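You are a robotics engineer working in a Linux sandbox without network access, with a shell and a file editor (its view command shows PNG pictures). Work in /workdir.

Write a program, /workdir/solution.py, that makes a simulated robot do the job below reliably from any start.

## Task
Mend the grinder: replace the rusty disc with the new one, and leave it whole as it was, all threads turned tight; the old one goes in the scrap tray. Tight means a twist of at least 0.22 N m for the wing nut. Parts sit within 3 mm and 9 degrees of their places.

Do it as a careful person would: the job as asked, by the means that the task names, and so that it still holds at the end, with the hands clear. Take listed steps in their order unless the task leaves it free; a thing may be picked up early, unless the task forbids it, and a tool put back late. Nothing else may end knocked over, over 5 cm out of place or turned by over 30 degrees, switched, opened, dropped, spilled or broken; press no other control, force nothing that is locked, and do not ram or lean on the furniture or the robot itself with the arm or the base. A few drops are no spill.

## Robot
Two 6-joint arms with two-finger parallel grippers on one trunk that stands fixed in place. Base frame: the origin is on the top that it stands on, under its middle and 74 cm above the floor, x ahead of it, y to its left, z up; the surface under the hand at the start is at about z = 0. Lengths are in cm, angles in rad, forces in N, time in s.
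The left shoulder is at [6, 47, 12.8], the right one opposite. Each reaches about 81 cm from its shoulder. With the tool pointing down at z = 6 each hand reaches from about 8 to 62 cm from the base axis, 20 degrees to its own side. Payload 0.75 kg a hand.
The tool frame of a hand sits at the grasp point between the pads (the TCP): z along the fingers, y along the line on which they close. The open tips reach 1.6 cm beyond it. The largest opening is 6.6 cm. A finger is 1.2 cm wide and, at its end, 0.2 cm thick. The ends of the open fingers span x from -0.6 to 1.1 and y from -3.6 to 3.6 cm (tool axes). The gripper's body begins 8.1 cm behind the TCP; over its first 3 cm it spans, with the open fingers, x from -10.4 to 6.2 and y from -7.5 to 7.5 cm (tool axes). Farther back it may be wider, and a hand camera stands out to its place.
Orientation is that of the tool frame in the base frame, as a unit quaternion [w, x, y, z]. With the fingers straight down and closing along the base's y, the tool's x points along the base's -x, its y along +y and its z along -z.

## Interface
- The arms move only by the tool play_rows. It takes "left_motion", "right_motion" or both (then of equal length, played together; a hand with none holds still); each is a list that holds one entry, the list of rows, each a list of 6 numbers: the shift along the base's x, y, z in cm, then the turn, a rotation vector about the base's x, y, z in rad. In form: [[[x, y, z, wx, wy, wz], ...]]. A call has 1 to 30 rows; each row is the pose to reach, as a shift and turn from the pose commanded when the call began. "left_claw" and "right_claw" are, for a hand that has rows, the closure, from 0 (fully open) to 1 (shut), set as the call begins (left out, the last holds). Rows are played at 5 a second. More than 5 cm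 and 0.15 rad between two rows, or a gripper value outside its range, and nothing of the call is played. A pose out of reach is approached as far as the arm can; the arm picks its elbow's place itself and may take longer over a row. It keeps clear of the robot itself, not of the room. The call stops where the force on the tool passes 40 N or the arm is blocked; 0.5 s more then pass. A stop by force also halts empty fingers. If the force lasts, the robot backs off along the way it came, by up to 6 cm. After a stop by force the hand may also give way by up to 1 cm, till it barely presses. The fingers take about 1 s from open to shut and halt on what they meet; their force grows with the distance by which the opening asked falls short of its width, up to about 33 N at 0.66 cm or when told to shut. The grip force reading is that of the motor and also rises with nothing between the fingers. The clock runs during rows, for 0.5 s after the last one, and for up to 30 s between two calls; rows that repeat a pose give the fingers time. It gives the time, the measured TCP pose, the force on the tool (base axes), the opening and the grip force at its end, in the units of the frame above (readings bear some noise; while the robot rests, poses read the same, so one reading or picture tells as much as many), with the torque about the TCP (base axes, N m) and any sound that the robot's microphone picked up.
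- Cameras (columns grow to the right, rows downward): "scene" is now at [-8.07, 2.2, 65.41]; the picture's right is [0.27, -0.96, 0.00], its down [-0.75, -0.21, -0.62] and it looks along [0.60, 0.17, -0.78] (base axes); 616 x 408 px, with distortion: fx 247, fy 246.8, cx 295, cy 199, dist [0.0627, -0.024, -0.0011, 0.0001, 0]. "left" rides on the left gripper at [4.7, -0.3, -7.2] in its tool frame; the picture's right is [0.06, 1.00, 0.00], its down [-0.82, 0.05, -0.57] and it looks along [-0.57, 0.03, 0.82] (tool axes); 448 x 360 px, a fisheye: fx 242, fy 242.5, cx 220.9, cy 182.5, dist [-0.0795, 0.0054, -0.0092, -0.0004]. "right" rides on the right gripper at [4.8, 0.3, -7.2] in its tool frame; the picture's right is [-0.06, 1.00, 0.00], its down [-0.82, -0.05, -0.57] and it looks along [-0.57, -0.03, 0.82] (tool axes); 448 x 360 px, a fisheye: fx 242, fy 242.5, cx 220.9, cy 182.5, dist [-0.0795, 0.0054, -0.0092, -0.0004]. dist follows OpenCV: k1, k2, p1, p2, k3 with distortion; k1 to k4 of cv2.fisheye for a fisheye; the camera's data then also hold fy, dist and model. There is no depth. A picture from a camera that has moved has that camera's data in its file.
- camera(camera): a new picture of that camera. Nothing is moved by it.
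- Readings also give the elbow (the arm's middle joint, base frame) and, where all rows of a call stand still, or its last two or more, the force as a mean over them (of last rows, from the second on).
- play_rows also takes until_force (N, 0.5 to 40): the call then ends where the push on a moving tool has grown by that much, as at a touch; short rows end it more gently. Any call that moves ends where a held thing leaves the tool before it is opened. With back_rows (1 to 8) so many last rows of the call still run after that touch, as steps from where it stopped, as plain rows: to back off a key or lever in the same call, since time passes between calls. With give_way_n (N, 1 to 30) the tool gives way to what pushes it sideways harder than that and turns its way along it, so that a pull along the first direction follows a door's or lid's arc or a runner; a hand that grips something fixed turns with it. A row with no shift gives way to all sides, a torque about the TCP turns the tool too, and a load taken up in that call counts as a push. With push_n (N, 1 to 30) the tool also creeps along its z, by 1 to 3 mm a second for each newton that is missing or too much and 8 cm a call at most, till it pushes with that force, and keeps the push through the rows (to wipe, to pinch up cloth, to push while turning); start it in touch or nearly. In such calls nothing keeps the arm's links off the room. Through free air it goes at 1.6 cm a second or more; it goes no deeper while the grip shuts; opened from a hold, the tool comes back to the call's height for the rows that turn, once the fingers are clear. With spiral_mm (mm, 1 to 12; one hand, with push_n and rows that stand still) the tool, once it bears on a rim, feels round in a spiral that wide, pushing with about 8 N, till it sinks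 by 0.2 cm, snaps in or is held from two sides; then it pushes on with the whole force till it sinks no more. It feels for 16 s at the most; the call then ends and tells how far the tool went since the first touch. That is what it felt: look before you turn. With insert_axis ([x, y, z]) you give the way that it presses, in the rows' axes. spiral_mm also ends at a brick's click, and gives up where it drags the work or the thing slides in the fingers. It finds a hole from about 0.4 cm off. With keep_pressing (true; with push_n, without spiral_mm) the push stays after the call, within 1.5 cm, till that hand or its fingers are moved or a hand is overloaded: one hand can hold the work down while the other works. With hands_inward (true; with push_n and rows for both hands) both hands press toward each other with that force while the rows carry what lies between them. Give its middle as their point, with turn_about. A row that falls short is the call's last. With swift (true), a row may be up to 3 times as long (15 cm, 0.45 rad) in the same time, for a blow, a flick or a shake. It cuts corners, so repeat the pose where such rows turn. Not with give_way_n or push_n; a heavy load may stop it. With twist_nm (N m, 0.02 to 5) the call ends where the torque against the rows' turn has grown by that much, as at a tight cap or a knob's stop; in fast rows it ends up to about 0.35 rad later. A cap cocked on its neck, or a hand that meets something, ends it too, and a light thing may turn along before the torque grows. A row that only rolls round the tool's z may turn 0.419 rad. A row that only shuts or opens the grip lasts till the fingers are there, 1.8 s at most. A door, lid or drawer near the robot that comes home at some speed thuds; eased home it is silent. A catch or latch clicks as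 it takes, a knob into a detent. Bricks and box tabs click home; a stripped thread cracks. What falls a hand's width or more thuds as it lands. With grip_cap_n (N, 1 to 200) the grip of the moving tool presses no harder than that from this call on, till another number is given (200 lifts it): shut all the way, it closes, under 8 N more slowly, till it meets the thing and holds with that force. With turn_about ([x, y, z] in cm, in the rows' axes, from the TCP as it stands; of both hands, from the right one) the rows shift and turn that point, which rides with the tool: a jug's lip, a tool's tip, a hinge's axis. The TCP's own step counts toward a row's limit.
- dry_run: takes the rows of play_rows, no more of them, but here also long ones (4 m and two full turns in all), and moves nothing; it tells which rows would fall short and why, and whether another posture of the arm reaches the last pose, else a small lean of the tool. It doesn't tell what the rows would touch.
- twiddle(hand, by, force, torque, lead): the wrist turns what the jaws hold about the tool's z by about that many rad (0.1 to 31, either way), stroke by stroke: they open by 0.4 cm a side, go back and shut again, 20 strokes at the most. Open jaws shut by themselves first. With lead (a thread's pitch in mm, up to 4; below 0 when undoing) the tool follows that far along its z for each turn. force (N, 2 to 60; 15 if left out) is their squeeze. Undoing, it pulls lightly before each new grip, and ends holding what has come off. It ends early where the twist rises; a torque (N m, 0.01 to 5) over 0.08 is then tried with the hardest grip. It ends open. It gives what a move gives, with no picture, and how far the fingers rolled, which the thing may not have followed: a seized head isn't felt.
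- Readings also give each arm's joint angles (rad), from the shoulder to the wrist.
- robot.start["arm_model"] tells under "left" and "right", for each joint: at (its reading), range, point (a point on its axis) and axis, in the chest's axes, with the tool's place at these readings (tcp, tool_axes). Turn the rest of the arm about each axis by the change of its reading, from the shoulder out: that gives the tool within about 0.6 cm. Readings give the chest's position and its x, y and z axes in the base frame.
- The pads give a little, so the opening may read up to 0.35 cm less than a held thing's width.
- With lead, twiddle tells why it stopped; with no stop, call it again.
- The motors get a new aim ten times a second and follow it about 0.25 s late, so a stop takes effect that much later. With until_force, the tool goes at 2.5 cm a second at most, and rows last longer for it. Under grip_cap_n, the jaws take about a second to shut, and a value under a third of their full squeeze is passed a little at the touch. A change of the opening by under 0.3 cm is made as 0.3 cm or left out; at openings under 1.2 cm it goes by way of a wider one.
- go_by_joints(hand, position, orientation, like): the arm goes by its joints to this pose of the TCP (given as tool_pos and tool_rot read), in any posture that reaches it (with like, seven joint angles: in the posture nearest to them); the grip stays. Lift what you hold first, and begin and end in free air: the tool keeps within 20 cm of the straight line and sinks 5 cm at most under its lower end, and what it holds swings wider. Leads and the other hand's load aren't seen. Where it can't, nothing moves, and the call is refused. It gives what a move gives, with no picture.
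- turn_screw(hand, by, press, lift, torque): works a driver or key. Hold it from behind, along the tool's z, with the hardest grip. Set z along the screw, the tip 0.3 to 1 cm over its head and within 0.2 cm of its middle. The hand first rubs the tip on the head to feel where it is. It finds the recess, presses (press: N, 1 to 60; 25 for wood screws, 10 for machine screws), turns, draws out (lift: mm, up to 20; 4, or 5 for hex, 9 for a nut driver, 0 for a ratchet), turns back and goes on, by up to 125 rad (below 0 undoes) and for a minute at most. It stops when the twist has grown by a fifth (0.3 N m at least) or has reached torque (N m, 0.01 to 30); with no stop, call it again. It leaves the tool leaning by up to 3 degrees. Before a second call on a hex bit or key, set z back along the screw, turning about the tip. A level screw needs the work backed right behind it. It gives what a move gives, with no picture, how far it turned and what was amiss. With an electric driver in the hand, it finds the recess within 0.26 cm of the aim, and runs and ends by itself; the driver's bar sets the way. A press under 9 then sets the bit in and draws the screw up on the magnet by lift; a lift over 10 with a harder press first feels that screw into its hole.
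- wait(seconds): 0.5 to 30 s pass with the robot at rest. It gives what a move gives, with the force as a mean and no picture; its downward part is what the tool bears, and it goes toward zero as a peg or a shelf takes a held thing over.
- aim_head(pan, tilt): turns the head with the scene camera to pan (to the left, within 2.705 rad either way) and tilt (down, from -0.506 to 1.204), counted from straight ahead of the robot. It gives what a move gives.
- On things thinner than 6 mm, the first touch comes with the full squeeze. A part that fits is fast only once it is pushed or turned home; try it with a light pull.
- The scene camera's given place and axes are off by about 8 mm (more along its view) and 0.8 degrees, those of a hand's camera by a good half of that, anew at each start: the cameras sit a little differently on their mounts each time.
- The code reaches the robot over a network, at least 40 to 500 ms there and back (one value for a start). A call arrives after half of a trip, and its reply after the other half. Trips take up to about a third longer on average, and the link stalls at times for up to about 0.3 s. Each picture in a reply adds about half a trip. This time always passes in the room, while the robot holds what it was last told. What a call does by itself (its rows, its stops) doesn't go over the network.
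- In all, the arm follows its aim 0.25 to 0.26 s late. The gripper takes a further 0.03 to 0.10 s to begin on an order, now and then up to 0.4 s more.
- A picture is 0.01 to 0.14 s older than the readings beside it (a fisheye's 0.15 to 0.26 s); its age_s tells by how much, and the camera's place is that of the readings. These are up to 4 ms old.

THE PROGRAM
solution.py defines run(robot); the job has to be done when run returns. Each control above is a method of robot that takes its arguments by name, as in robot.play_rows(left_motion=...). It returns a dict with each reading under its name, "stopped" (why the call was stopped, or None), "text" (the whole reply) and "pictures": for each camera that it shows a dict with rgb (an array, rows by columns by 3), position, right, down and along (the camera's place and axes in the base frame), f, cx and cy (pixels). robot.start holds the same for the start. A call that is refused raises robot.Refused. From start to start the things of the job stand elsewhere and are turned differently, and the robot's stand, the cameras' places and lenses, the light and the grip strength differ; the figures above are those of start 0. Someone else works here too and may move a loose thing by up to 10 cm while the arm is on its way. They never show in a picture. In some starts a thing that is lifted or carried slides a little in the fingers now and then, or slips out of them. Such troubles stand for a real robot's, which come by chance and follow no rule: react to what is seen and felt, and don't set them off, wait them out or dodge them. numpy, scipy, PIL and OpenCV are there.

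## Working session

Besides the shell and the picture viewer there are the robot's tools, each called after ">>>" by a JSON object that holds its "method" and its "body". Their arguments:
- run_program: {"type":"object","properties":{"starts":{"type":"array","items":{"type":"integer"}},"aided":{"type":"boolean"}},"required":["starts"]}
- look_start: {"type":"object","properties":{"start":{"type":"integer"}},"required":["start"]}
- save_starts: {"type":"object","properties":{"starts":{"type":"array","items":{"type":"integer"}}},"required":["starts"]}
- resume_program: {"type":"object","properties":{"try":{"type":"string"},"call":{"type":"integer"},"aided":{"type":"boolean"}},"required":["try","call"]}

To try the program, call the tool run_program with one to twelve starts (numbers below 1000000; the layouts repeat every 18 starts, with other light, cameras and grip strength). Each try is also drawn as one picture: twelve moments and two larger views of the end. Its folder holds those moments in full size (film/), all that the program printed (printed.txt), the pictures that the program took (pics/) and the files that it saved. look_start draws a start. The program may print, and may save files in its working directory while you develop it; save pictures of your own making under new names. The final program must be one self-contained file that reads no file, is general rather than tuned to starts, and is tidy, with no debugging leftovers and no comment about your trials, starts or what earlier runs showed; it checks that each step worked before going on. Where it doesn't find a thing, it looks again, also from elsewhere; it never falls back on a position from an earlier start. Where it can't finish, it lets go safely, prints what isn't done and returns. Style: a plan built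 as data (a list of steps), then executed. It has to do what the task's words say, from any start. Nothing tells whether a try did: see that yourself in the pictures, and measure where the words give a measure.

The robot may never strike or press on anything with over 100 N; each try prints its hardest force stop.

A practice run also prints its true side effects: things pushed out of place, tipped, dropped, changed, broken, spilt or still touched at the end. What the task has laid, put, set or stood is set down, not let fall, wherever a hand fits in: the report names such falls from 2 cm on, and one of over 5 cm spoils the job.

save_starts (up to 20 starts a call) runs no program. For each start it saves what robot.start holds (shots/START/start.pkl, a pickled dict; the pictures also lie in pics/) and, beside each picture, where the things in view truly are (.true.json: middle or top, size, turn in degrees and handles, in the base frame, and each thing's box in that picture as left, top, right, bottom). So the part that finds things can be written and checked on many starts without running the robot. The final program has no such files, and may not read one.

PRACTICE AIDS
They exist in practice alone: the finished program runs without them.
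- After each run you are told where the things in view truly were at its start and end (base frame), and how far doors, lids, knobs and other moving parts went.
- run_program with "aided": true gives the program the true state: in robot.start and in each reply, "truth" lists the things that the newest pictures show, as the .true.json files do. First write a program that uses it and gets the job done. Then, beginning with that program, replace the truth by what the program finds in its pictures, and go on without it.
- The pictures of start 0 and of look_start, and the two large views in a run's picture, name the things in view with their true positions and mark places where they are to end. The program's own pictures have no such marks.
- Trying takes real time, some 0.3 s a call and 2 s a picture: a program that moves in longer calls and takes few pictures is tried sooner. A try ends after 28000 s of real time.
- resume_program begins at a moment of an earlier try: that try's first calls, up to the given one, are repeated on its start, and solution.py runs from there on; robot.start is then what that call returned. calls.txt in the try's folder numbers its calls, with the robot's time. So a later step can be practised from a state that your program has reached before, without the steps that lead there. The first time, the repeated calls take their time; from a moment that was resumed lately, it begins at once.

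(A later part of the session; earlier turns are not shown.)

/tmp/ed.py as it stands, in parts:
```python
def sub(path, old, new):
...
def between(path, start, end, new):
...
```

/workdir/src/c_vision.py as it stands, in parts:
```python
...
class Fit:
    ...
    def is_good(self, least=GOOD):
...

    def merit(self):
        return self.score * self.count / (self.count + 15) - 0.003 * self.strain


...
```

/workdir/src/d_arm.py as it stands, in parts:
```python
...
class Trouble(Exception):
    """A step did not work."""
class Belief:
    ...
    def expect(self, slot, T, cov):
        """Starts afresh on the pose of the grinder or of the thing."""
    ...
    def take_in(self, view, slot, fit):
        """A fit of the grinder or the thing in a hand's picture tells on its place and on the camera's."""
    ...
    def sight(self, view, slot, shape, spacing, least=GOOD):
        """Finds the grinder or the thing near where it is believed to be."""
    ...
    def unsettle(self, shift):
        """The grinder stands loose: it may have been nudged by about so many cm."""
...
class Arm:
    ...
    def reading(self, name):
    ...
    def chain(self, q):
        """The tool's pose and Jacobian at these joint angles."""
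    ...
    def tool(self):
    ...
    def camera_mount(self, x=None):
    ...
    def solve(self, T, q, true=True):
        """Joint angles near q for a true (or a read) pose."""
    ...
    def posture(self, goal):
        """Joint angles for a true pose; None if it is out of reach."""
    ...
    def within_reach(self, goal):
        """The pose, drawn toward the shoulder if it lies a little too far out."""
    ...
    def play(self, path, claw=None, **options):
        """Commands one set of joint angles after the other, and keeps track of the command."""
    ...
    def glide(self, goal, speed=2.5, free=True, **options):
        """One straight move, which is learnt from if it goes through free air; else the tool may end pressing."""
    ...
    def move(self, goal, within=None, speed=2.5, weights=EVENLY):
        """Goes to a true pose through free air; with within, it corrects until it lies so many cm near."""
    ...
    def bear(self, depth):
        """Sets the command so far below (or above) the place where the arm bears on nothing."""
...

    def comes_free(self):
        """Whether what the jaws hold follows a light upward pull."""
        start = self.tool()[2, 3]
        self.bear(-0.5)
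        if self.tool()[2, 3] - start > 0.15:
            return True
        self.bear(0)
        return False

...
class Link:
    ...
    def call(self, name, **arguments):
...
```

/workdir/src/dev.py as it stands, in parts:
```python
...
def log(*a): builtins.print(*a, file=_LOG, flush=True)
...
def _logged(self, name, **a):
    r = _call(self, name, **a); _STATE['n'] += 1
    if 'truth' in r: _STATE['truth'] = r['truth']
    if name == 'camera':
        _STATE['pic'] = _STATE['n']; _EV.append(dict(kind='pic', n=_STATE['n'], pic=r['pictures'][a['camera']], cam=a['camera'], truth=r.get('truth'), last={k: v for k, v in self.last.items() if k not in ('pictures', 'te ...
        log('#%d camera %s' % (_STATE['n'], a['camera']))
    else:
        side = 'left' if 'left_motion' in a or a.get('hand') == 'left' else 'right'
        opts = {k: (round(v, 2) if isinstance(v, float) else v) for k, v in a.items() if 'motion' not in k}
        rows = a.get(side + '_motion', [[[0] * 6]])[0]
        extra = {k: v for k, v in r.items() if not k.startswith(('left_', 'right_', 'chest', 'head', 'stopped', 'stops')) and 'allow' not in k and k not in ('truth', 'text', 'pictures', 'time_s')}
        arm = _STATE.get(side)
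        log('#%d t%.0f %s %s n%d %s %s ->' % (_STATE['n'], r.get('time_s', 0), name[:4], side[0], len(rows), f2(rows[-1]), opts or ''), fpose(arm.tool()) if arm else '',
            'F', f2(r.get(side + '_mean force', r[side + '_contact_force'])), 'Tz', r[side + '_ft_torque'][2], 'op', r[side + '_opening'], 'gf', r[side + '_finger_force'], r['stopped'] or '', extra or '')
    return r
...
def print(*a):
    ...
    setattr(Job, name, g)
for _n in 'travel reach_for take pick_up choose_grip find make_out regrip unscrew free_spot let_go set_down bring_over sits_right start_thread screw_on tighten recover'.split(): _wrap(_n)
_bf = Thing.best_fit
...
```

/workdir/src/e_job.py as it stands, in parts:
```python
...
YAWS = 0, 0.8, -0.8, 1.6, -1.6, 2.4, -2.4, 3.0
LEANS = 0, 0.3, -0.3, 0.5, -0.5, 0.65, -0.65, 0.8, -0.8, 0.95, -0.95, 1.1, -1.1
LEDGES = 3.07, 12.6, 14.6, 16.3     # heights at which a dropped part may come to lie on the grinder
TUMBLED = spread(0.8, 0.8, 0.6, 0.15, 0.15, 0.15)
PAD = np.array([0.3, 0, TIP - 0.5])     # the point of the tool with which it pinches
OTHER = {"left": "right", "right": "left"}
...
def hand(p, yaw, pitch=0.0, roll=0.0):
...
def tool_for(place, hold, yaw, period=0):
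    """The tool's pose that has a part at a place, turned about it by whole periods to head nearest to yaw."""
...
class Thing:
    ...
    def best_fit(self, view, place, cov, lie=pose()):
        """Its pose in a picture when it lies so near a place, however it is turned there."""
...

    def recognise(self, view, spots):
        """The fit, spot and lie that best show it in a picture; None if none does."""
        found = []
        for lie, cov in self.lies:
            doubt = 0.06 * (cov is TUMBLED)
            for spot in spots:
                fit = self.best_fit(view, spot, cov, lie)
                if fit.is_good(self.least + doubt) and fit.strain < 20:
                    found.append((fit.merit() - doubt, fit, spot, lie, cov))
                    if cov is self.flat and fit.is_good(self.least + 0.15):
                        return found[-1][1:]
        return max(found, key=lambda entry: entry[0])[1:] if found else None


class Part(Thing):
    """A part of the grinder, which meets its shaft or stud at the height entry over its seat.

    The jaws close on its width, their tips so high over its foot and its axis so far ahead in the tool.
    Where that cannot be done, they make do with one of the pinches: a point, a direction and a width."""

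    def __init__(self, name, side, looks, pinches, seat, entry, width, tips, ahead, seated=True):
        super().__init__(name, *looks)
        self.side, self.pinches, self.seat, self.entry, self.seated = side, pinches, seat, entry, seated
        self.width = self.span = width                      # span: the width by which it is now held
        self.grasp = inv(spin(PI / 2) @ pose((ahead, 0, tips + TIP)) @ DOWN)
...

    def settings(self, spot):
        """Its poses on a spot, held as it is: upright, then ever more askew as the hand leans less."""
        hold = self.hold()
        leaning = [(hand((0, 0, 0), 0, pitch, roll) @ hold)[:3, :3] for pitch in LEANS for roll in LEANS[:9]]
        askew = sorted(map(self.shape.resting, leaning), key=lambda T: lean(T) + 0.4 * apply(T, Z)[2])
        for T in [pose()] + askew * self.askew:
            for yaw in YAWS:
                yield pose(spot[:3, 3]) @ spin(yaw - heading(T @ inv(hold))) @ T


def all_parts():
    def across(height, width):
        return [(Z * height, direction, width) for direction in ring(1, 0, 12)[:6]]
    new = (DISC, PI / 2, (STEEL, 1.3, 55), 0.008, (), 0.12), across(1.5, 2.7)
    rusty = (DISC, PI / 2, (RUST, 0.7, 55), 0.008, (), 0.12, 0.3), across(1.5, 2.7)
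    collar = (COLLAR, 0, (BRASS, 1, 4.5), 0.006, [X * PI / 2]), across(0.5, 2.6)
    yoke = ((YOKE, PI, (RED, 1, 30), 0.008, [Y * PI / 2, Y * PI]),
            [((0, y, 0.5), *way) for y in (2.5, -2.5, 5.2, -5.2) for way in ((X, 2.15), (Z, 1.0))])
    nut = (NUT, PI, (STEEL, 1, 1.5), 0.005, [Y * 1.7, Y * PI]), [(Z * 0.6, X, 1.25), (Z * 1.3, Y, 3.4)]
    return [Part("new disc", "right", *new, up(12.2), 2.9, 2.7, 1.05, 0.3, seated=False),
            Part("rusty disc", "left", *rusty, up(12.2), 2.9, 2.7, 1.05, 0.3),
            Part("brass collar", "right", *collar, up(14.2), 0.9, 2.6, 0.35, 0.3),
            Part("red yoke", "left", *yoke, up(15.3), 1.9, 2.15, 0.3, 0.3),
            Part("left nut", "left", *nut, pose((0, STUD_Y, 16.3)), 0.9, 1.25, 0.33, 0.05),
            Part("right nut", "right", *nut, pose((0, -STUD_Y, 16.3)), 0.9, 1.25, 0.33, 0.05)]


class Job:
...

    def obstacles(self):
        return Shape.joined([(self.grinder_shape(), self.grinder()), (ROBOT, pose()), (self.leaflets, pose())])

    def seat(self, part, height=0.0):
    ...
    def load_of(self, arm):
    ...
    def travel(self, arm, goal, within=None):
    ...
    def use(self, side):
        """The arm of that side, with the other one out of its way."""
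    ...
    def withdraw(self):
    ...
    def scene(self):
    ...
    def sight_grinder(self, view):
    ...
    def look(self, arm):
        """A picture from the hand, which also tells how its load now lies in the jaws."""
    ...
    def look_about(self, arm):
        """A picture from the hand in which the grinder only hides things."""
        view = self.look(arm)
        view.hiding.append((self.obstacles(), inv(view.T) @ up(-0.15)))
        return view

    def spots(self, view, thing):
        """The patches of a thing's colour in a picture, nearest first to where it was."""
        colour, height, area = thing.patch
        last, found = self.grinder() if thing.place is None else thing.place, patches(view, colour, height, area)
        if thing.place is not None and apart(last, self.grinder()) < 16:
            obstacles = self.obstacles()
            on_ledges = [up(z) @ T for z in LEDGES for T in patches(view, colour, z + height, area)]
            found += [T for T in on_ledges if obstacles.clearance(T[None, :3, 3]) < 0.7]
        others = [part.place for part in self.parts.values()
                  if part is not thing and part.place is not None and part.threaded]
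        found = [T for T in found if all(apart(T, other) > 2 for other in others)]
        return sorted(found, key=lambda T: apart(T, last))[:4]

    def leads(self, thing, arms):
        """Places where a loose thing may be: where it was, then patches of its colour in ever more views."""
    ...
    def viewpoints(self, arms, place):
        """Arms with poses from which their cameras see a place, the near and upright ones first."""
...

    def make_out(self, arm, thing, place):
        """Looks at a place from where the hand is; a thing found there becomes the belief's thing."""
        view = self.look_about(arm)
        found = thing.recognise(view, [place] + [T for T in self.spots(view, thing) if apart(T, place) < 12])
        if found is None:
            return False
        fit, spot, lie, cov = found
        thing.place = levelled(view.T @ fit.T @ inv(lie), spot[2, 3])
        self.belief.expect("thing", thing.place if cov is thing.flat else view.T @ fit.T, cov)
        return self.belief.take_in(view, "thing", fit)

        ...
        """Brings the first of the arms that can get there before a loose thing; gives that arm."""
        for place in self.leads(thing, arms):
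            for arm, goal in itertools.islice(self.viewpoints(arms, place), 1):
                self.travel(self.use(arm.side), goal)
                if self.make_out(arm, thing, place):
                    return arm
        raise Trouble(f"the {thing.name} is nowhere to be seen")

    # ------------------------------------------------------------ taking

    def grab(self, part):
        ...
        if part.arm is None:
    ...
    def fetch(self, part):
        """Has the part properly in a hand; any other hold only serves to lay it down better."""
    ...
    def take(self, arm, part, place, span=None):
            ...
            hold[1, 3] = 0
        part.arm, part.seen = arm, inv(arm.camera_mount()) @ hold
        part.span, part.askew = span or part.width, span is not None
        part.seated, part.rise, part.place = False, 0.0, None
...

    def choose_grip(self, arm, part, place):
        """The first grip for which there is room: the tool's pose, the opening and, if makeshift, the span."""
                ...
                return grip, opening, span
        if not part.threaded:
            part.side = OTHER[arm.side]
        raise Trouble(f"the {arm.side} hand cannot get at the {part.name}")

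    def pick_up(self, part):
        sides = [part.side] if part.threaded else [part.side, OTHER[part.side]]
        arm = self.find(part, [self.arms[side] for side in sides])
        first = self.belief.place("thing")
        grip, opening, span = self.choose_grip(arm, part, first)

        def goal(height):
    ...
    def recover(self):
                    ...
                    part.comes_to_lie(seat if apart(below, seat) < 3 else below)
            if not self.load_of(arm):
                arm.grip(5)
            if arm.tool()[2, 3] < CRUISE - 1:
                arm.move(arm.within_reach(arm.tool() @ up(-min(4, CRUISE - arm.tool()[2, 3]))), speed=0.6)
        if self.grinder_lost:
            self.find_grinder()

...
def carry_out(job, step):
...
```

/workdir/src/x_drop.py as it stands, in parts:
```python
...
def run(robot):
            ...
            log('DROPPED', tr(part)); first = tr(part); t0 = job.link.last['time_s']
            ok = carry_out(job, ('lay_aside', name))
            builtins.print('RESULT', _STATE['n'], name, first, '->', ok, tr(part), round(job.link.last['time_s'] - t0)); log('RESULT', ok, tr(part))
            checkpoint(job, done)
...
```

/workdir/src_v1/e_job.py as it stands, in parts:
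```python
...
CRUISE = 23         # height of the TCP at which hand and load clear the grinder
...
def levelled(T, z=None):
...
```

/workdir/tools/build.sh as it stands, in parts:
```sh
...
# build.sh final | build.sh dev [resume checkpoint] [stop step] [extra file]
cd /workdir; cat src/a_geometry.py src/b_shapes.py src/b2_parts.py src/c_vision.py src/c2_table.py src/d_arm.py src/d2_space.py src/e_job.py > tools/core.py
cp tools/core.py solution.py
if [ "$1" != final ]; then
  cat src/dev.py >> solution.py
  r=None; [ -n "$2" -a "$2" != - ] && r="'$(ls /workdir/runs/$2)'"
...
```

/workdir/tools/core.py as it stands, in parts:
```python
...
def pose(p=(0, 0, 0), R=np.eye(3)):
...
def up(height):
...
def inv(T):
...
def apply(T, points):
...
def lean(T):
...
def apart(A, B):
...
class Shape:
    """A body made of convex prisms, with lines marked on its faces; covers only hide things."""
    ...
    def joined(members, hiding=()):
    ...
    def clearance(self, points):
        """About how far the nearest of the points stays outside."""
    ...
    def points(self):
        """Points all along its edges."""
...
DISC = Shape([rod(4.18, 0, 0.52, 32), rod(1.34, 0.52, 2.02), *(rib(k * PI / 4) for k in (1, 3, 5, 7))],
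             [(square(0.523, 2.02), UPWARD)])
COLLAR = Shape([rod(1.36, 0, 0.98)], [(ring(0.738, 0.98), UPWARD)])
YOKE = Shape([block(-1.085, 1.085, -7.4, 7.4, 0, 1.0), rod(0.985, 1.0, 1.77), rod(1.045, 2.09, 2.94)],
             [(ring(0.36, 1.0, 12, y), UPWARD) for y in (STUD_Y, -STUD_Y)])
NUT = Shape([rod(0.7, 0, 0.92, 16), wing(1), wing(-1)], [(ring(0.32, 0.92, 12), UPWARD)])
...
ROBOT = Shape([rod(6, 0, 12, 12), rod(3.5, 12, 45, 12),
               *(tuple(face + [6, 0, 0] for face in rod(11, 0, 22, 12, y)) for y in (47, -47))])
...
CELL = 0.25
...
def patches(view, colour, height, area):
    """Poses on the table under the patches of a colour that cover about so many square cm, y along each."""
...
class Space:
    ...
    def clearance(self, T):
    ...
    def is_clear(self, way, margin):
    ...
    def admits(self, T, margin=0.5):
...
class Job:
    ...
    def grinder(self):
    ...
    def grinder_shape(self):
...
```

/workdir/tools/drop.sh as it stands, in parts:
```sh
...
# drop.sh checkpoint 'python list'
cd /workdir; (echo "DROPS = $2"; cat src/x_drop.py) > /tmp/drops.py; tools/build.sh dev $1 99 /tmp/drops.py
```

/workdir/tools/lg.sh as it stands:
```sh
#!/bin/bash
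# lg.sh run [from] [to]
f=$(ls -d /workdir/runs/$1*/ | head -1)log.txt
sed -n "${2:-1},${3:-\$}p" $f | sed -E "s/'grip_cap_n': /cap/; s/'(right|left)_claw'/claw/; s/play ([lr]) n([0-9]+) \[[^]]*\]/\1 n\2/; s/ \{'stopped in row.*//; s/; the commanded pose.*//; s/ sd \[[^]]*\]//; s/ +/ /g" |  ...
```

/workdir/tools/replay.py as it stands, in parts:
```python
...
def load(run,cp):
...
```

```bash
cd /workdir && W=170 tools/lg.sh 032_start35 788 843 | grep -v "^> travel" ; python3 tools/evs.py 032_start35 3 1.15 509 514 516 524 529 550
```

```text
DROPPED []
> pick_up red yoke
> find red yoke 
#505 t1232 l n17 -> [20.88 36.22 25.87] lean 0.1 hd -0 F [-2.30 0.70 -2.50] Tz -0.02 op 4.98 gf 0.1 
#506 camera scene
 fit joined score 0.56 n 596 strain 26.2 step [0.71 -1.76 -0.03 0.29 -0.36 4.12] [23.59 -0.99 -0.11] lean 0.4 hd 4
#507 t1236 l n13 -> [19.98 16.22 23.18] lean 0.3 hd -0 F [-0.30 0.00 0.10] Tz -0.01 op 4.98 gf 0.0 
#508 t1239 l n12 -> [19.65 16.54 7.97] lean 0.0 hd 0 F [-0.60 1.30 -1.20] Tz 0.05 op 4.98 gf 0.2 
> make_out red yoke 
#509 camera left
 best(F0 at [19.85 16.54 0.00]) YOKE score 0.43 n 452 strain 16.7 step [-0.56 -1.88 0.27 0.09 1.46 0.07] [20.17 14.61 0.27] lean 1.5 hd 26
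 best(F0 at [19.39 16.40 0.00]) YOKE score 0.52 n 464 strain 30.8 step [-0.21 -2.31 1.54 1.07 0.26 2.81] [20.12 14.20 1.54] lean 1.1 hd 26
 best(F0 at [19.85 16.54 0.00]) YOKE score 0.50 n 342 strain 13.3 step [-0.42 -2.13 1.06 3.15 -13.87 0.25] [20.42 14.44 1.06] lean 14.3 hd 27
 best(F0 at [19.39 16.40 0.00]) YOKE score 0.50 n 341 strain 13.8 step [0.15 -2.21 1.10 3.20 -13.73 2.81] [20.41 14.44 1.10] lean 14.2 hd 27
 best(F90 at [19.85 16.54 0.00]) YOKE score 0.52 n 455 strain 15.7 step [-0.05 -1.86 0.91 -176.80 13.78 -17.61] [20.16 14.62 1.13] lean 78.6 hd -156
 best(F90 at [19.39 16.40 0.00]) YOKE score 0.52 n 447 strain 14.0 step [0.69 -1.70 1.60 175.94 -14.83 17.79] [20.19 14.90 0.39] lean 78.7 hd -156
 best(F180 at [19.85 16.54 0.00]) YOKE score 0.74 n 325 strain 10.8 step [0.76 -2.17 0.41 17.56 1.68 -178.11] [20.13 14.26 2.53] lean 11.3 hd -154
 best(F180 at [19.39 16.40 0.00]) YOKE score 0.74 n 324 strain 10.9 step [0.18 -2.26 0.42 -17.29 -1.04 175.70] [20.13 14.26 2.52] lean 11.3 hd -154
> choose_grip red yoke 
#510 t1252 l n1 {cap200, claw: 0.4} -> [19.66 16.47 8.09] lean 0.1 hd 0 F [0.62 -1.40 -0.12] Tz 0.0 op 3.99 gf 0.1 
#511 t1256 l n11 -> [19.48 16.59 23.10] lean 0.4 hd 0 F [-0.40 0.50 -0.60] Tz 0.01 op 3.99 gf 0.0 
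#512 t1260 l n17 -> [19.20 16.55 23.15] lean 17.1 hd -64 F [-0.10 -0.40 -1.20] Tz -0.02 op 3.99 gf 0.0 
#513 t1263 l n12 -> [19.32 16.55 6.21] lean 17.1 hd -64 F [-0.60 1.00 -0.90] Tz 0.01 op 3.99 gf 0.0 
#514 camera left
 fit YOKE score 0.68 n 397 strain 23.9 step [-0.02 0.19 -0.64 0.75 -4.17 -0.11] [20.07 14.04 3.15] lean 7.1 hd -154
#515 t1265 l n7 -> [18.98 16.47 4.67] lean 16.9 hd -64 F [-0.40 0.20 -2.00] Tz -0.04 op 3.99 gf 0.1 
#516 camera left
 fit YOKE score 0.71 n 277 strain 4.3 step [0.02 -0.04 -0.04 1.04 -0.95 0.10] [20.07 14.17 2.98] lean 8.0 hd -154
#517 t1267 l n6 -> [19.06 16.47 3.62] lean 17.3 hd -64 F [0.40 1.00 -1.00] Tz 0.02 op 3.99 gf 0.0 
> take red yoke 
#518 t1268 l n1 {cap30, claw: 1.0} -> [19.06 16.46 3.63] lean 17.3 hd -64 F [0.24 0.16 -0.36] Tz 0.03 op 2.17 gf 33.3 
#519 t1271 l n7 {'until_force': 18} -> [19.08 16.50 4.48] lean 17.2 hd -63 F [0.20 -1.00 -2.80] Tz -0.04 op 2.17 gf 32.9 
< take None [] []
> free_spot red yoke
#520 camera scene
 fit joined score 0.56 n 603 strain 27.8 step [0.73 -1.79 -0.03 0.28 -0.40 4.25] [23.58 -0.99 -0.10] lean 0.4 hd 4
< free_spot [9.00 16.00 0.00] lean 0.0 hd -0 [] []
> set_down red yoke 
#521 t1276 l n13 -> [19.14 16.19 22.93] lean 17.0 hd -63 F [0.70 -2.20 -1.10] Tz 0.0 op 2.17 gf 33.3 
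#522 t1280 l n18 -> [7.96 19.02 22.67] lean 48.4 hd -92 F [-0.30 0.20 -2.60] Tz 0.07 op 2.17 gf 33.1 
#523 t1283 l n14 -> [7.92 19.06 4.94] lean 49.1 hd -92 F [0.70 2.70 -1.60] Tz -0.09 op 2.17 gf 33.3 
#524 camera left
 fit YOKE score 0.76 n 292 strain 4.9 step [0.07 0.03 0.06 0.15 -3.52 0.54] [8.16 16.41 4.67] lean 50.1 hd 175
#525 t1286 l n18 {'until_force': 5} -> [7.92 18.80 3.22] lean 49.3 hd -92 F [0.10 -2.90 -0.90] Tz -0.1 op 2.17 gf 32.4 stopped in row 10 (left hand): the force on the too
> let_go red yoke
#526 t1288 l n5 -> [7.98 18.82 3.24] lean 49.3 hd -92 F [0.20 1.12 -2.72] Tz -0.01 op 2.17 gf 32.8 
#527 t1289 l n1 {cap200, claw: 0.49} -> [7.98 18.78 3.26] lean 49.3 hd -92 F [-0.82 0.34 -2.89] Tz 0.06 op 3.38 gf 0.5 
#528 t1291 l n9 -> [5.89 20.12 5.65] lean 49.5 hd -93 F [-1.00 -0.30 -1.40] Tz 0.07 op 3.34 gf 0.1 
#529 camera left
< let_go [] []
 fit YOKE score 0.47 n 450 strain 7.5 step [0.05 0.12 0.36 0.51 2.51 -10.89] [8.09 16.05 0.36] lean 2.6 hd 163
RESULT True []
```

View /workdir/view/a.png

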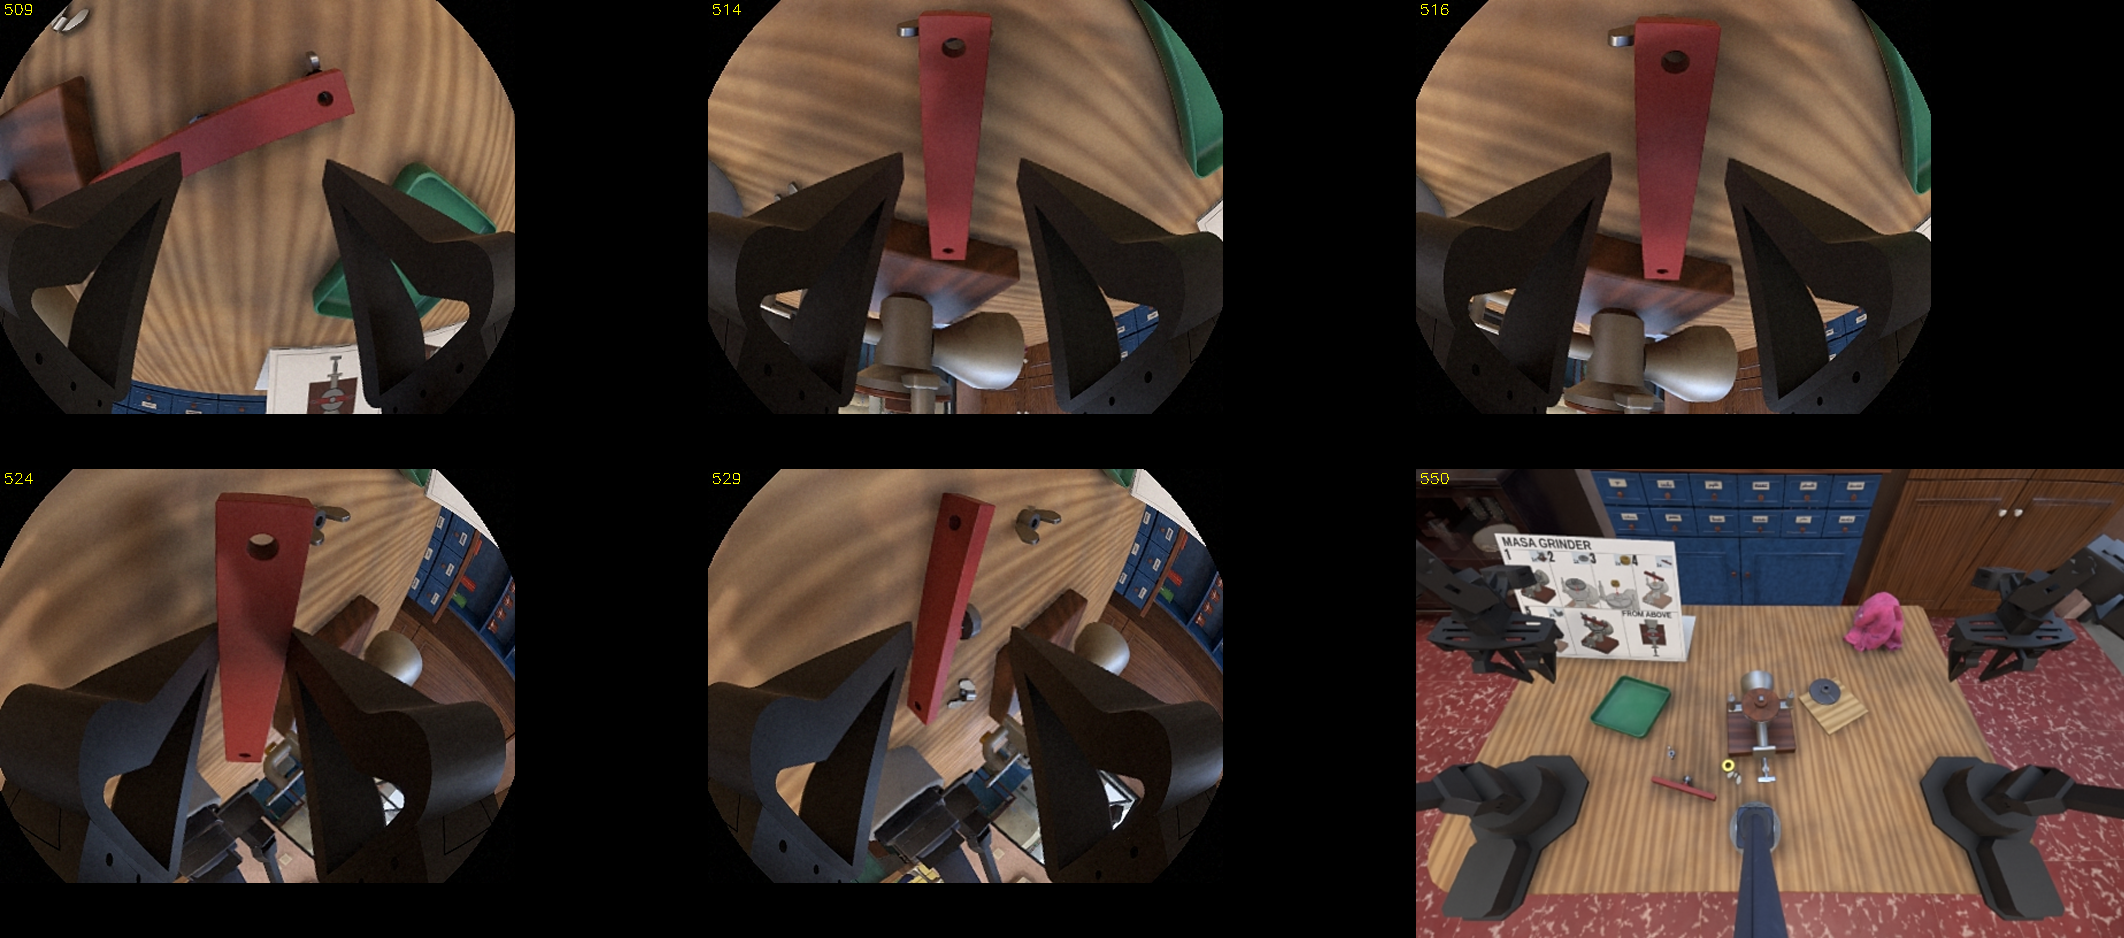

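```bash
cd /workdir && cat > tools/g3.py <<'E'
from replay import *
job,pics,fits,at=load('032_start35',272)
body=Shape.joined([(job.grinder_shape(),job.grinder())])
def depth(shape,P): return np.min([(P@n.T-o).max(1) for n,o,_,_ in shape.hulls],0)
for n in sorted(fits):
    for f in fits[n]:
        if f['name']=='NUT' and f['score']>0.44 and 290<n<430:
            T=f['camT']@f['T']
            if apart(T,job.grinder())<10:
                P=apply(T,NUT.points()); d=depth(body,P); d2=depth(body,P+[0,0,.4])
                print(n,'%.2f'%f['score'],T[:3,3].round(1),'lean %3.0f'%np.degrees(lean(T)),'min %.2f %.2f share %.2f'%(d.min(),d2.min(),(d2<-.1).mean()))
E
cd tools && python3 g3.py | awk '{print}' | head -70
```

```text
296 0.52 [27.2 -2.5  2.9] lean   0 min -0.13 0.15 share 0.00
296 0.46 [22.2 -5.2 13.3] lean   7 min -0.65 -0.65 share 0.22
296 0.68 [26.9 -2.5  2.8] lean   1 min -0.27 0.13 share 0.00
296 0.54 [24.3 -5.4 12.8] lean 103 min -0.62 -0.62 share 0.17
296 0.48 [22.   7.1 13. ] lean  91 min -0.60 -0.60 share 0.19
296 0.54 [22.  -5.2 14.5] lean 170 min -0.59 -0.59 share 0.22
296 0.61 [29.3 -5.7  5.6] lean 171 min 0.45 0.82 share 0.00
296 0.55 [23.6  6.9 16.4] lean 166 min -0.24 -0.24 share 0.01
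304 0.47 [22.5 -5.1 12.4] lean   6 min -0.66 -0.66 share 0.25
304 0.44 [23.   6.9 14.6] lean  18 min -0.55 -0.39 share 0.09
304 0.63 [23.4 -6.4 13.1] lean  94 min -0.58 -0.58 share 0.18
304 0.59 [27.  -6.5  3.7] lean  92 min -0.05 0.35 share 0.00
304 0.47 [22.   7.1 13. ] lean  94 min -0.63 -0.63 share 0.20
304 0.54 [22.2 -3.9 13.8] lean 177 min -0.49 -0.49 share 0.10
304 0.64 [28.1 -5.6  5.2] lean 178 min 0.18 0.58 share 0.00
304 0.49 [23.1  6.9 15.6] lean 173 min -0.67 -0.31 share 0.12
311 0.45 [23.2 -5.4 12.1] lean   0 min -0.69 -0.69 share 0.26
311 0.56 [23.5 -5.5 11.7] lean   5 min -0.67 -0.67 share 0.26
311 0.52 [23.7 -6.4 12.6] lean  94 min -0.65 -0.66 share 0.16
311 0.52 [28.6 -6.9  3.8] lean  96 min -0.05 0.35 share 0.00
311 0.71 [23.6 -5.3 14.1] lean 177 min -0.63 -0.63 share 0.27
311 0.57 [28.1 -5.1  5.1] lean 173 min -0.13 0.27 share 0.00
311 0.54 [23.2  7.3 15.2] lean 174 min -0.60 -0.60 share 0.16
320 0.47 [23.2 -5.4 12.2] lean   0 min -0.72 -0.72 share 0.26
320 0.62 [23.7 -5.4 11.3] lean   1 min -0.64 -0.64 share 0.27
320 0.53 [23.6 -6.5 12.7] lean  93 min -0.68 -0.68 share 0.16
320 0.50 [28.9 -4.8  4. ] lean  98 min 0.08 0.48 share 0.00
320 0.46 [22.3  7.1 13. ] lean  97 min -0.63 -0.63 share 0.27
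320 0.54 [23.6 -5.3 14.2] lean 176 min -0.62 -0.62 share 0.27
320 0.69 [28.  -5.   5.1] lean 174 min -0.06 0.34 share 0.00
320 0.49 [23.2  7.2 15.3] lean 175 min -0.55 -0.54 share 0.11
329 0.44 [23.3 -5.4 12.2] lean   0 min -0.70 -0.70 share 0.26
329 0.56 [23.5 -5.4 11.4] lean   4 min -0.64 -0.66 share 0.29
329 0.51 [27.5 -5.5  3.1] lean   9 min -0.01 0.39 share 0.00
329 0.59 [24.1 -6.5 12.1] lean  94 min -0.40 -0.40 share 0.12
329 0.73 [27.2 -4.   3.7] lean 100 min -0.19 0.21 share 0.00
329 0.44 [23.6  6.9 13.7] lean  92 min -0.65 -0.65 share 0.32
329 0.60 [23.6 -5.3 14.3] lean 178 min -0.64 -0.64 share 0.28
329 0.72 [28.  -5.   5.1] lean 172 min -0.10 0.30 share 0.00
329 0.51 [23.3  7.3 15.2] lean 176 min -0.57 -0.57 share 0.11
338 0.45 [27.2 -5.3  2.7] lean   0 min -0.35 0.05 share 0.00
338 0.49 [23.3 -5.3 12. ] lean   8 min -0.69 -0.69 share 0.27
338 0.52 [26.8 -5.3  2.7] lean   5 min -0.40 -0.00 share 0.00
338 0.45 [22.7  6.  13.5] lean  35 min -0.09 -0.09 share 0.00
338 0.53 [23.5 -6.4 13.1] lean  93 min -0.61 -0.61 share 0.16
338 0.45 [28.3 -4.3  4. ] lean 100 min 0.01 0.41 share 0.00
338 0.46 [24.  -5.6 14.3] lean 168 min -0.67 -0.67 share 0.20
338 0.58 [27.6 -4.9  5. ] lean 172 min -0.25 0.15 share 0.00
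338 0.51 [23.1  7.  15.5] lean 174 min -0.72 -0.36 share 0.14
345 0.46 [23.3 -5.4 12. ] lean   0 min -0.70 -0.70 share 0.26
345 0.50 [22.9 -5.5 12.5] lean  12 min -0.68 -0.68 share 0.27
345 0.56 [27.  -2.1  2.9] lean   1 min -0.11 -0.05 share 0.00
345 0.52 [23.6 -6.4 12.7] lean  94 min -0.66 -0.66 share 0.15
345 0.56 [28.5 -6.9  3.8] lean  95 min -0.02 0.38 share 0.00
345 0.76 [23.6 -5.3 14.4] lean 175 min -0.65 -0.65 share 0.25
345 0.50 [28.3 -5.3  5.2] lean 171 min -0.08 0.32 share 0.00
345 0.50 [23.2  7.3 15.2] lean 175 min -0.55 -0.55 share 0.12
354 0.46 [23.2 -5.4 12.2] lean   0 min -0.67 -0.67 share 0.26
354 0.64 [23.5 -5.4 11.5] lean   4 min -0.73 -0.72 share 0.28
354 0.47 [23.5  7.2 14. ] lean   4 min -0.51 -0.51 share 0.13
354 0.51 [23.5 -6.5 12.9] lean  94 min -0.60 -0.60 share 0.16
354 0.51 [29.3 -6.3  3.5] lean  96 min -0.37 0.03 share 0.00
354 0.45 [22.3  7.1 13. ] lean  98 min -0.64 -0.64 share 0.27
354 0.60 [23.6 -5.3 14.3] lean 177 min -0.68 -0.68 share 0.27
354 0.47 [28.  -4.8  5. ] lean 173 min -0.15 0.25 share 0.00
354 0.55 [23.2  7.3 15.2] lean 175 min -0.59 -0.59 share 0.16
365 0.44 [23.3 -5.4 11.7] lean   0 min -0.68 -0.68 share 0.26
365 0.49 [23.2 -5.6 11.8] lean   6 min -0.65 -0.65 share 0.24
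365 0.47 [22.6  5.9 11.9] lean  17 min -0.36 -0.36 share 0.04
365 0.53 [23.6 -6.5 12.3] lean  93 min -0.65 -0.67 share 0.16
```

```bash
cd /workdir && python3 - <<'E'
import re,glob,collections,numpy as np
D=collections.defaultdict(list); C=collections.defaultdict(list)
for f in glob.glob('runs/02[6-9]_*/log.txt')+glob.glob('runs/030*/log.txt'):
    L=open(f).read().split('\n'); cur=None;k=0
    for l in L:
        if l.startswith('> pick_up'): cur=l[10:].strip().replace('left ','').replace('right ',''); k=0
        if l.startswith(('> take','!!!')): cur=None
        m=re.match(r'   (best\S*.*?|fit) (NUT|DISC|YOKE|COLLAR) score ([\d.]+) n (\d+)',l)
        if cur and m and float(m[3])>0.33: D[cur,min(k,2)].append(float(m[3])); C[cur,min(k,2)].append(int(m[4])); k+=1
for k in sorted(D): print(k,len(D[k]),np.percentile(D[k],[0,10,50]).round(2),np.percentile(C[k],[0,10,50]))
E
```

```text
('brass collar', 0) 39 [0.34 0.55 0.84] [104.  140.2 184. ]
('brass collar', 1) 39 [0.37 0.69 0.83] [ 94.  162.4 184. ]
('brass collar', 2) 70 [0.63 0.7  0.8 ] [ 68.  215.6 243.5]
('new disc', 0) 31 [0.34 0.52 0.63] [281. 521. 597.]
('new disc', 1) 31 [0.49 0.53 0.63] [280. 542. 603.]
('new disc', 2) 60 [0.49 0.53 0.6 ] [613.  640.9 701. ]
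('nut', 0) 63 [0.69 0.7  0.76] [191. 216. 231.]
('nut', 1) 63 [0.63 0.7  0.76] [192. 216. 234.]
('nut', 2) 118 [0.61 0.64 0.72] [240.  264.7 300.5]
('red yoke', 0) 37 [0.43 0.55 0.59] [328.  392.6 405. ]
('red yoke', 1) 37 [0.46 0.55 0.59] [278. 393. 405.]
('red yoke', 2) 76 [0.34 0.52 0.56] [250. 455. 478.]
('rusty disc', 0) 4 [0.35 0.35 0.39] [545.  548.3 576.5]
('rusty disc', 1) 4 [0.35 0.35 0.39] [548.  550.1 576.5]
('rusty disc', 2) 8 [0.37 0.38 0.42] [636.  647.9 687.5]
```

```bash
cd /workdir && cat tools/ed.py && python3 - <<'E'
import sys; sys.path.insert(0,'tools')
from ed import *
J='src/e_job.py'
sub('src/c_vision.py','''    def merit(self):''','''    def luck(self):
        """What a search may add to the score of so few points by chance."""
        return 25 / max(self.count, 1)

    def merit(self):''')
between(J,'    def recognise(self, view, spots):','\n\nclass Part(Thing):','''    def recognise(self, view, spots, body):
        """The fit that best shows it outside a body, with its spot and how uncertain its lie is; None if none does."""
        found = []
        for (lie, cov), spot in itertools.product(self.lies, spots):
            fit = self.best_fit(view, spot, cov, lie)
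            outside = body.clearance(apply(up(0.4) @ view.T @ fit.T, self.shape.points())) > -0.3
            if outside and fit.is_good(self.least + fit.luck()) and fit.strain < 20:
                found.append((fit, levelled(view.T @ fit.T @ inv(lie), spot[2, 3]), cov))
                if self.is_plain(fit, cov):
                    return found[-1]
        return max(found, key=lambda entry: entry[0].merit() - 0.06 * (entry[2] is TUMBLED), default=None)

    def is_plain(self, fit, cov):
        return cov is self.flat and fit.is_good(self.least + fit.luck() + 0.1)
''')
sub(J,"(), 0.12, 0.3), across","(), 0.12, 0.27), across")
sub(J,'''    def settings(self, spot):''','''    def touches(self, T):
        """Poses of the shut hand with its tips on top of the part, the upright ones first."""
        points = np.unique([point for point, _, _ in self.pinches], axis=0)
        for pitch, point, yaw in itertools.product(LEANS, apply(T, points), YAWS):
            yield hand(point + Z, yaw, pitch) @ pose(-PAD)

    def settings(self, spot):''')
sub(J,'''    def obstacles(self):
        return Shape.joined([(self.grinder_shape(), self.grinder()), (ROBOT, pose()), (self.leaflets, pose())])
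''','''    def body(self):
        return Shape.joined([(self.grinder_shape(), self.grinder())])

    def obstacles(self):
        return Shape.joined([(shape, pose()) for shape in (self.body(), ROBOT, self.leaflets)])
''')
sub(J,'''        view = self.look(arm)
        view.hiding.append((self.obstacles()''','''        view = self.look(arm)
        if apart(arm.tool(), self.grinder()) < 14:
            self.sight_grinder(view)
        view.hiding.append((self.obstacles()''')
sub(J,'''            obstacles = self.obstacles()
            on_ledges = [up(z) @ T for z in LEDGES for T in patches(view, colour, z + height, area)]
            found += [T for T in on_ledges if obstacles.clearance(T[None, :3, 3]) < 0.7]
''','''            clearance = self.body().clearance
            on_ledges = [up(z) @ T for z in LEDGES for T in patches(view, colour, z + height, area)]
            found += [T for T in on_ledges if clearance(apply(T, [-0.3 * Z])) < 0.3 < clearance(apply(T, [Z]))]
''')
between(J,'    def make_out(self, arm, thing, place):','    # ------------------------------------------------------------ taking','''    def examine(self, thing, arms, place):
        """Looks for a thing about a place, from more sides while in doubt, and makes it the belief's thing.

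        Gives the arm that saw it, or None."""
        fit = None
        for looks in range(3):
            arm, goal = next(itertools.islice(self.viewpoints(arms, place), looks, None), (None, None))
            if arm is None:
                return None
            self.travel(self.use(arm.side), goal)
            view = self.look_about(arm)
            if not (fit and self.belief.sight(view, "thing", thing.shape, thing.spacing, thing.least + fit.luck())):
                spots = [place] + [T for T in self.spots(view, thing) if apart(T, place) < 12]
                found = thing.recognise(view, spots, self.body())
                if found is None:
                    return None
                fit, place, cov = found
                self.belief.expect("thing", place if cov is thing.flat else view.T @ fit.T, cov)
                if not (self.belief.take_in(view, "thing", fit) and thing.is_plain(fit, cov)):
                    continue
            thing.place = place
            return arm
        return None

    def find(self, thing, arms):
        """Brings the first of the arms that can get there before a loose thing; gives that arm."""
        for place in self.leads(thing, arms):
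            arm = self.examine(thing, arms, place)
            if arm:
                return arm
        raise Trouble(f"the {thing.name} is nowhere to be seen")

''')
sub(J,'''        if not part.threaded:
            part.side = OTHER[arm.side]
        raise Trouble(f"the {arm.side} hand cannot get at the {part.name}")

    def pick_up(self, part):
        sides = [part.side] if part.threaded else [part.side, OTHER[part.side]]
        arm = self.find(part, [self.arms[side] for side in sides])
        first = self.belief.place("thing")
        grip, opening, span = self.choose_grip(arm, part, first)
''','''        return None, None, None

    def draw_out(self, arm, part, place):
        """Sets the shut jaws on a part in a nook of the grinder and draws it aside; tells whether there was room."""
        way = self.grinder() @ pose(Y * math.copysign(5, (inv(self.grinder()) @ place)[1, 3])) @ inv(self.grinder())
        space = self.space(arm, 0.1)
        for T in part.touches(place) if apart(place, self.grinder()) < 20 else ():
            if space.clearance(T) > 0.3 and space.admits(up(2) @ T) and space.is_clear([up(2) @ T, T, way @ T], 0.3):
                arm.grip(0)
                self.travel(arm, up(2) @ T, 0.15)
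                arm.glide(up(-1.2) @ T, 0.25, free=False, until_force=5)
                arm.wipe(way)
                part.place = way @ part.place
                return True
        return False

    def pick_up(self, part):
        arm = self.find(part, [self.arms[part.side], self.arms[OTHER[part.side]]])
        first = self.belief.place("thing")
        grip, opening, span = self.choose_grip(arm, part, first)
        if grip is None:
            part.side = arm.side if self.draw_out(arm, part, first) else OTHER[arm.side]
            raise Trouble(f"the {arm.side} jaws could not get round the {part.name} where it lay")
''')
sub(J,"        part.arm, part.seen = arm, inv(arm.camera_mount()) @ hold\n","        part.arm, part.side, part.seen = arm, arm.side, inv(arm.camera_mount()) @ hold\n")
sub(J,'''            if not self.load_of(arm):
                arm.grip(5)
            if arm.tool()[2, 3] < CRUISE - 1:
                arm.move(arm.within_reach(arm.tool() @ up(-min(4, CRUISE - arm.tool()[2, 3]))), speed=0.6)
''','''            empty = self.load_of(arm) is None
            if empty and arm.reading("finger_force") > 5:
                arm.grip(arm.reading("opening") + 1.5)
            if arm.tool()[2, 3] < CRUISE - 1:
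                arm.move(arm.within_reach(arm.tool() @ up(-min(4, CRUISE - arm.tool()[2, 3]))), speed=0.6)
            if empty:
                arm.grip(5)
        self.belief.unsettle(0.3)
''')
sub('src/d_arm.py','''    def comes_free(self):''','''    def wipe(self, way):
        """Bears lightly on what the tool touches and shifts it by that pose."""
        self.bear(0.5)
        end = self.solve(way @ self.chain(self.told)[0], self.told, true=False)
        if end is not None:
            self.play([*np.linspace(self.told, end, 13)[1:], end], until_force=18)

    def comes_free(self):''')
sub('src/dev.py',"find make_out regrip","find examine draw_out regrip")
sub('src/dev.py',"    if 'truth' in r: _STATE['truth'] = r['truth']\n","""    if r.get('truth'):
        new = r['truth']; new = new['things'] if isinstance(new, dict) else new
        old = _STATE['truth'] or []; old = old['things'] if isinstance(old, dict) else old
        _STATE['truth'] = new + [x for x in old if x['name'] not in [y['name'] for y in new]]
""")
s=open('src/x_drop.py').read()
s=s.replace("            ok = carry_out(job, ('lay_aside', name))\n","""            ok = carry_out(job, ('fetch_part', name)) and carry_out(job, ('lay_aside', name))
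            job.link.call('play_rows', left_motion=[[[0] * 6]]); job.withdraw(); job.scene()
""")
s+="Job.fetch_part = lambda self, name: self.fetch(self.parts[name])\n"
open('src/x_drop.py','w').write(s)
E
cat src/x_drop.py | head -5; tools/build.sh final; cat > tools/g4.py <<'E'
from replay import *
job,pics,fits,at=load('030_start35',226)
for side in ('left','right'):
  for nm in ('left nut','right nut'):
    arm=job.arms[side]; p=job.parts[nm]
    print(side,nm,[None if (q:=arm.posture(tool_for(job.seat(p,h),p.grasp,0))) is None else q.round(2) for h in (0,5)])
E
cd tools; python3 g4.py; grep -n '"truth"\|truth' /workdir/runs/032_start35/calls.txt | head -2; sed -n '2,4p;16,20p' /workdir/runs/032_start35/calls.txt | cut -c1-200
```

```text
def sub(path, old, new):
    s=open(path).read(); assert s.count(old)==1,(path,old,s.count(old)); open(path,'w').write(s.replace(old,new))
def between(path, start, end, new):
    s=open(path).read(); assert s.count(start)==1,(start,s.count(start)); i=s.index(start); j=s.index(end,i+len(start)); open(path,'w').write(s[:i]+new+s[j:])

def tr(part): return [t for t in truth('wing nut' if part.threaded else part.name) if not part.threaded or not any(o is not part and o.threaded and (o.seated and t[0][2] > 16.5 and abs(t[0][1] - 1 - o.seat[1, 3]) < 1 or o.place is not None and norm(o.place[:2, 3] - t[0][:2]) < 1.5) for o in _STATE['job'].parts.values())]
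def run(robot):
    job, done = restore(robot, RESUME); _STATE['truth'] = robot.start.get('truth'); t = _time.process_time(); _STATE['job'] = job
    try:
left left nut [array([1.13, 0.25, 1.39, 0.08, 1.53, 1.12]), array([1.13, 0.25, 1.22, 0.08, 1.7 , 1.12])]
left right nut [array([1.22, 0.88, 0.31, 0.08, 1.98, 1.22]), None]
right left nut [None, None]
right right nut [array([1.19, 0.32, 1.3 , 0.01, 1.52, 1.21]), array([1.19, 0.33, 1.12, 0.01, 1.69, 1.21])]
2 7.7 s play_rows
3 8.8 s aim_head
4 8.9 s camera
16 37.9 s camera
17 43.0 s play_rows
18 43.1 s camera
19 49.3 s play_rows
20 49.4 s camera
```

```bash
cd /workdir && cat > tools/g5.py <<'E'
from replay import *
job,pics,fits,at=load('030_start35',226)
sp={s:job.space(job.arms[s],5) for s in job.arms}
for x in range(48,3,-2):
    row=''
    for y in range(22,-23,-2):
        ok={s:sum(sp[s].admits(hand((x,y,2.2),yaw),1) for yaw in (0,.5,-.5)) for s in sp}
        anyy={s:any(sp[s].admits(hand((x,y,2.2),yaw),1) for yaw in YAWS) for s in sp}
        room=job.room[int((x+4)/CELL),int((y+46)/CELL)]
        row+=('B' if min(ok.values())==3 else 'b' if all(anyy.values()) else 'l' if anyy['left'] else 'r' if anyy['right'] else '.')+(' ' if room>2.5 else '#')
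    print('%3d'%x,row)
E
cd tools; time python3 g5.py
```

```text
 48 .#.#.#. . l l l l . . . . . r r r r r r r r r 
 46 .#.#.#. . l l l l l . . . r r r r r r r r r r 
 44 .#.#. . . l l l l l#l#.#r#r r r r r r r r r r 
 42 . . . l l l l l l#l#l#b#r#r#r r r r r r r#r#r 
 40 l l l l l l l l#.#.#.#.#.#.#. r r r r#r#r#r#r#
 38 l#l l l l#l#.#.#.#.#.#.#.#.#.#.#r#r r#r#r#r#r#
 36 l#l#l l l#l#.#.#.#.#.#.#.#.#.#.#.#r#r#r#r#r#r#
 34 l#l#l l l#.#.#.#.#.#.#.#.#.#.#.#.#r#r#r#r#r#r#
 32 l#l#l l l#.#.#.#.#.#.#.#.#.#.#.#.#.#r#r#r#r#r#
 30 l#l#l l . .#.#.#.#.#.#.#.#.#.#.#.#.#r#r#r#r#r#
 28 l#l l l . .#.#.#.#.#.#.#.#.#.#.#.#. r#r#r#r#r#
 26 l#l l l . .#.#.#.#.#.#.#.#.#.#.#.#.#r#r#r#r#r#
 24 l l l l . .#.#.#.#.#.#.#.#.#.#.#.#.#r r#r#r#r#
 22 l l l l . .#.#.#.#.#.#.#.#.#.#.#.#.#r r r#r#r#
 20 l l l l .#.#.#.#.#.#.#.#.#.#.#.#.#.#r#r r r r 
 18 l l l l . .#.#.#.#.#.#.#.#.#.#.#.#.#r#r r r r 
 16 l l l l l .#.#.#.#.#.#.#.#.#.#.#.#b#r r r r r 
 14 l l l l l .#.#.#.#.#.#.#.#.#.#.#.#b#r r r r r 
 12 l l l l l l#.#.#.#.#.#.#.#.#.#.#.#b#r r r r r 
 10 l l l l l b .#.#.#.#.#.#.#.#.#.#.#b r r r r r 
  8 l l l l l b .#.#.#.#.#.#.#.#.#.#.#b r r r r r 
  6 l l l l l . . .#.#.#.#.#.#.#.#.#. . r r r r r 
  4 l l l l l . . .#.#.#.#.#.#.#.#.#. . . r r r r 
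real	2m20.460s
user	2m20.425s
sys	0m0.056s
```

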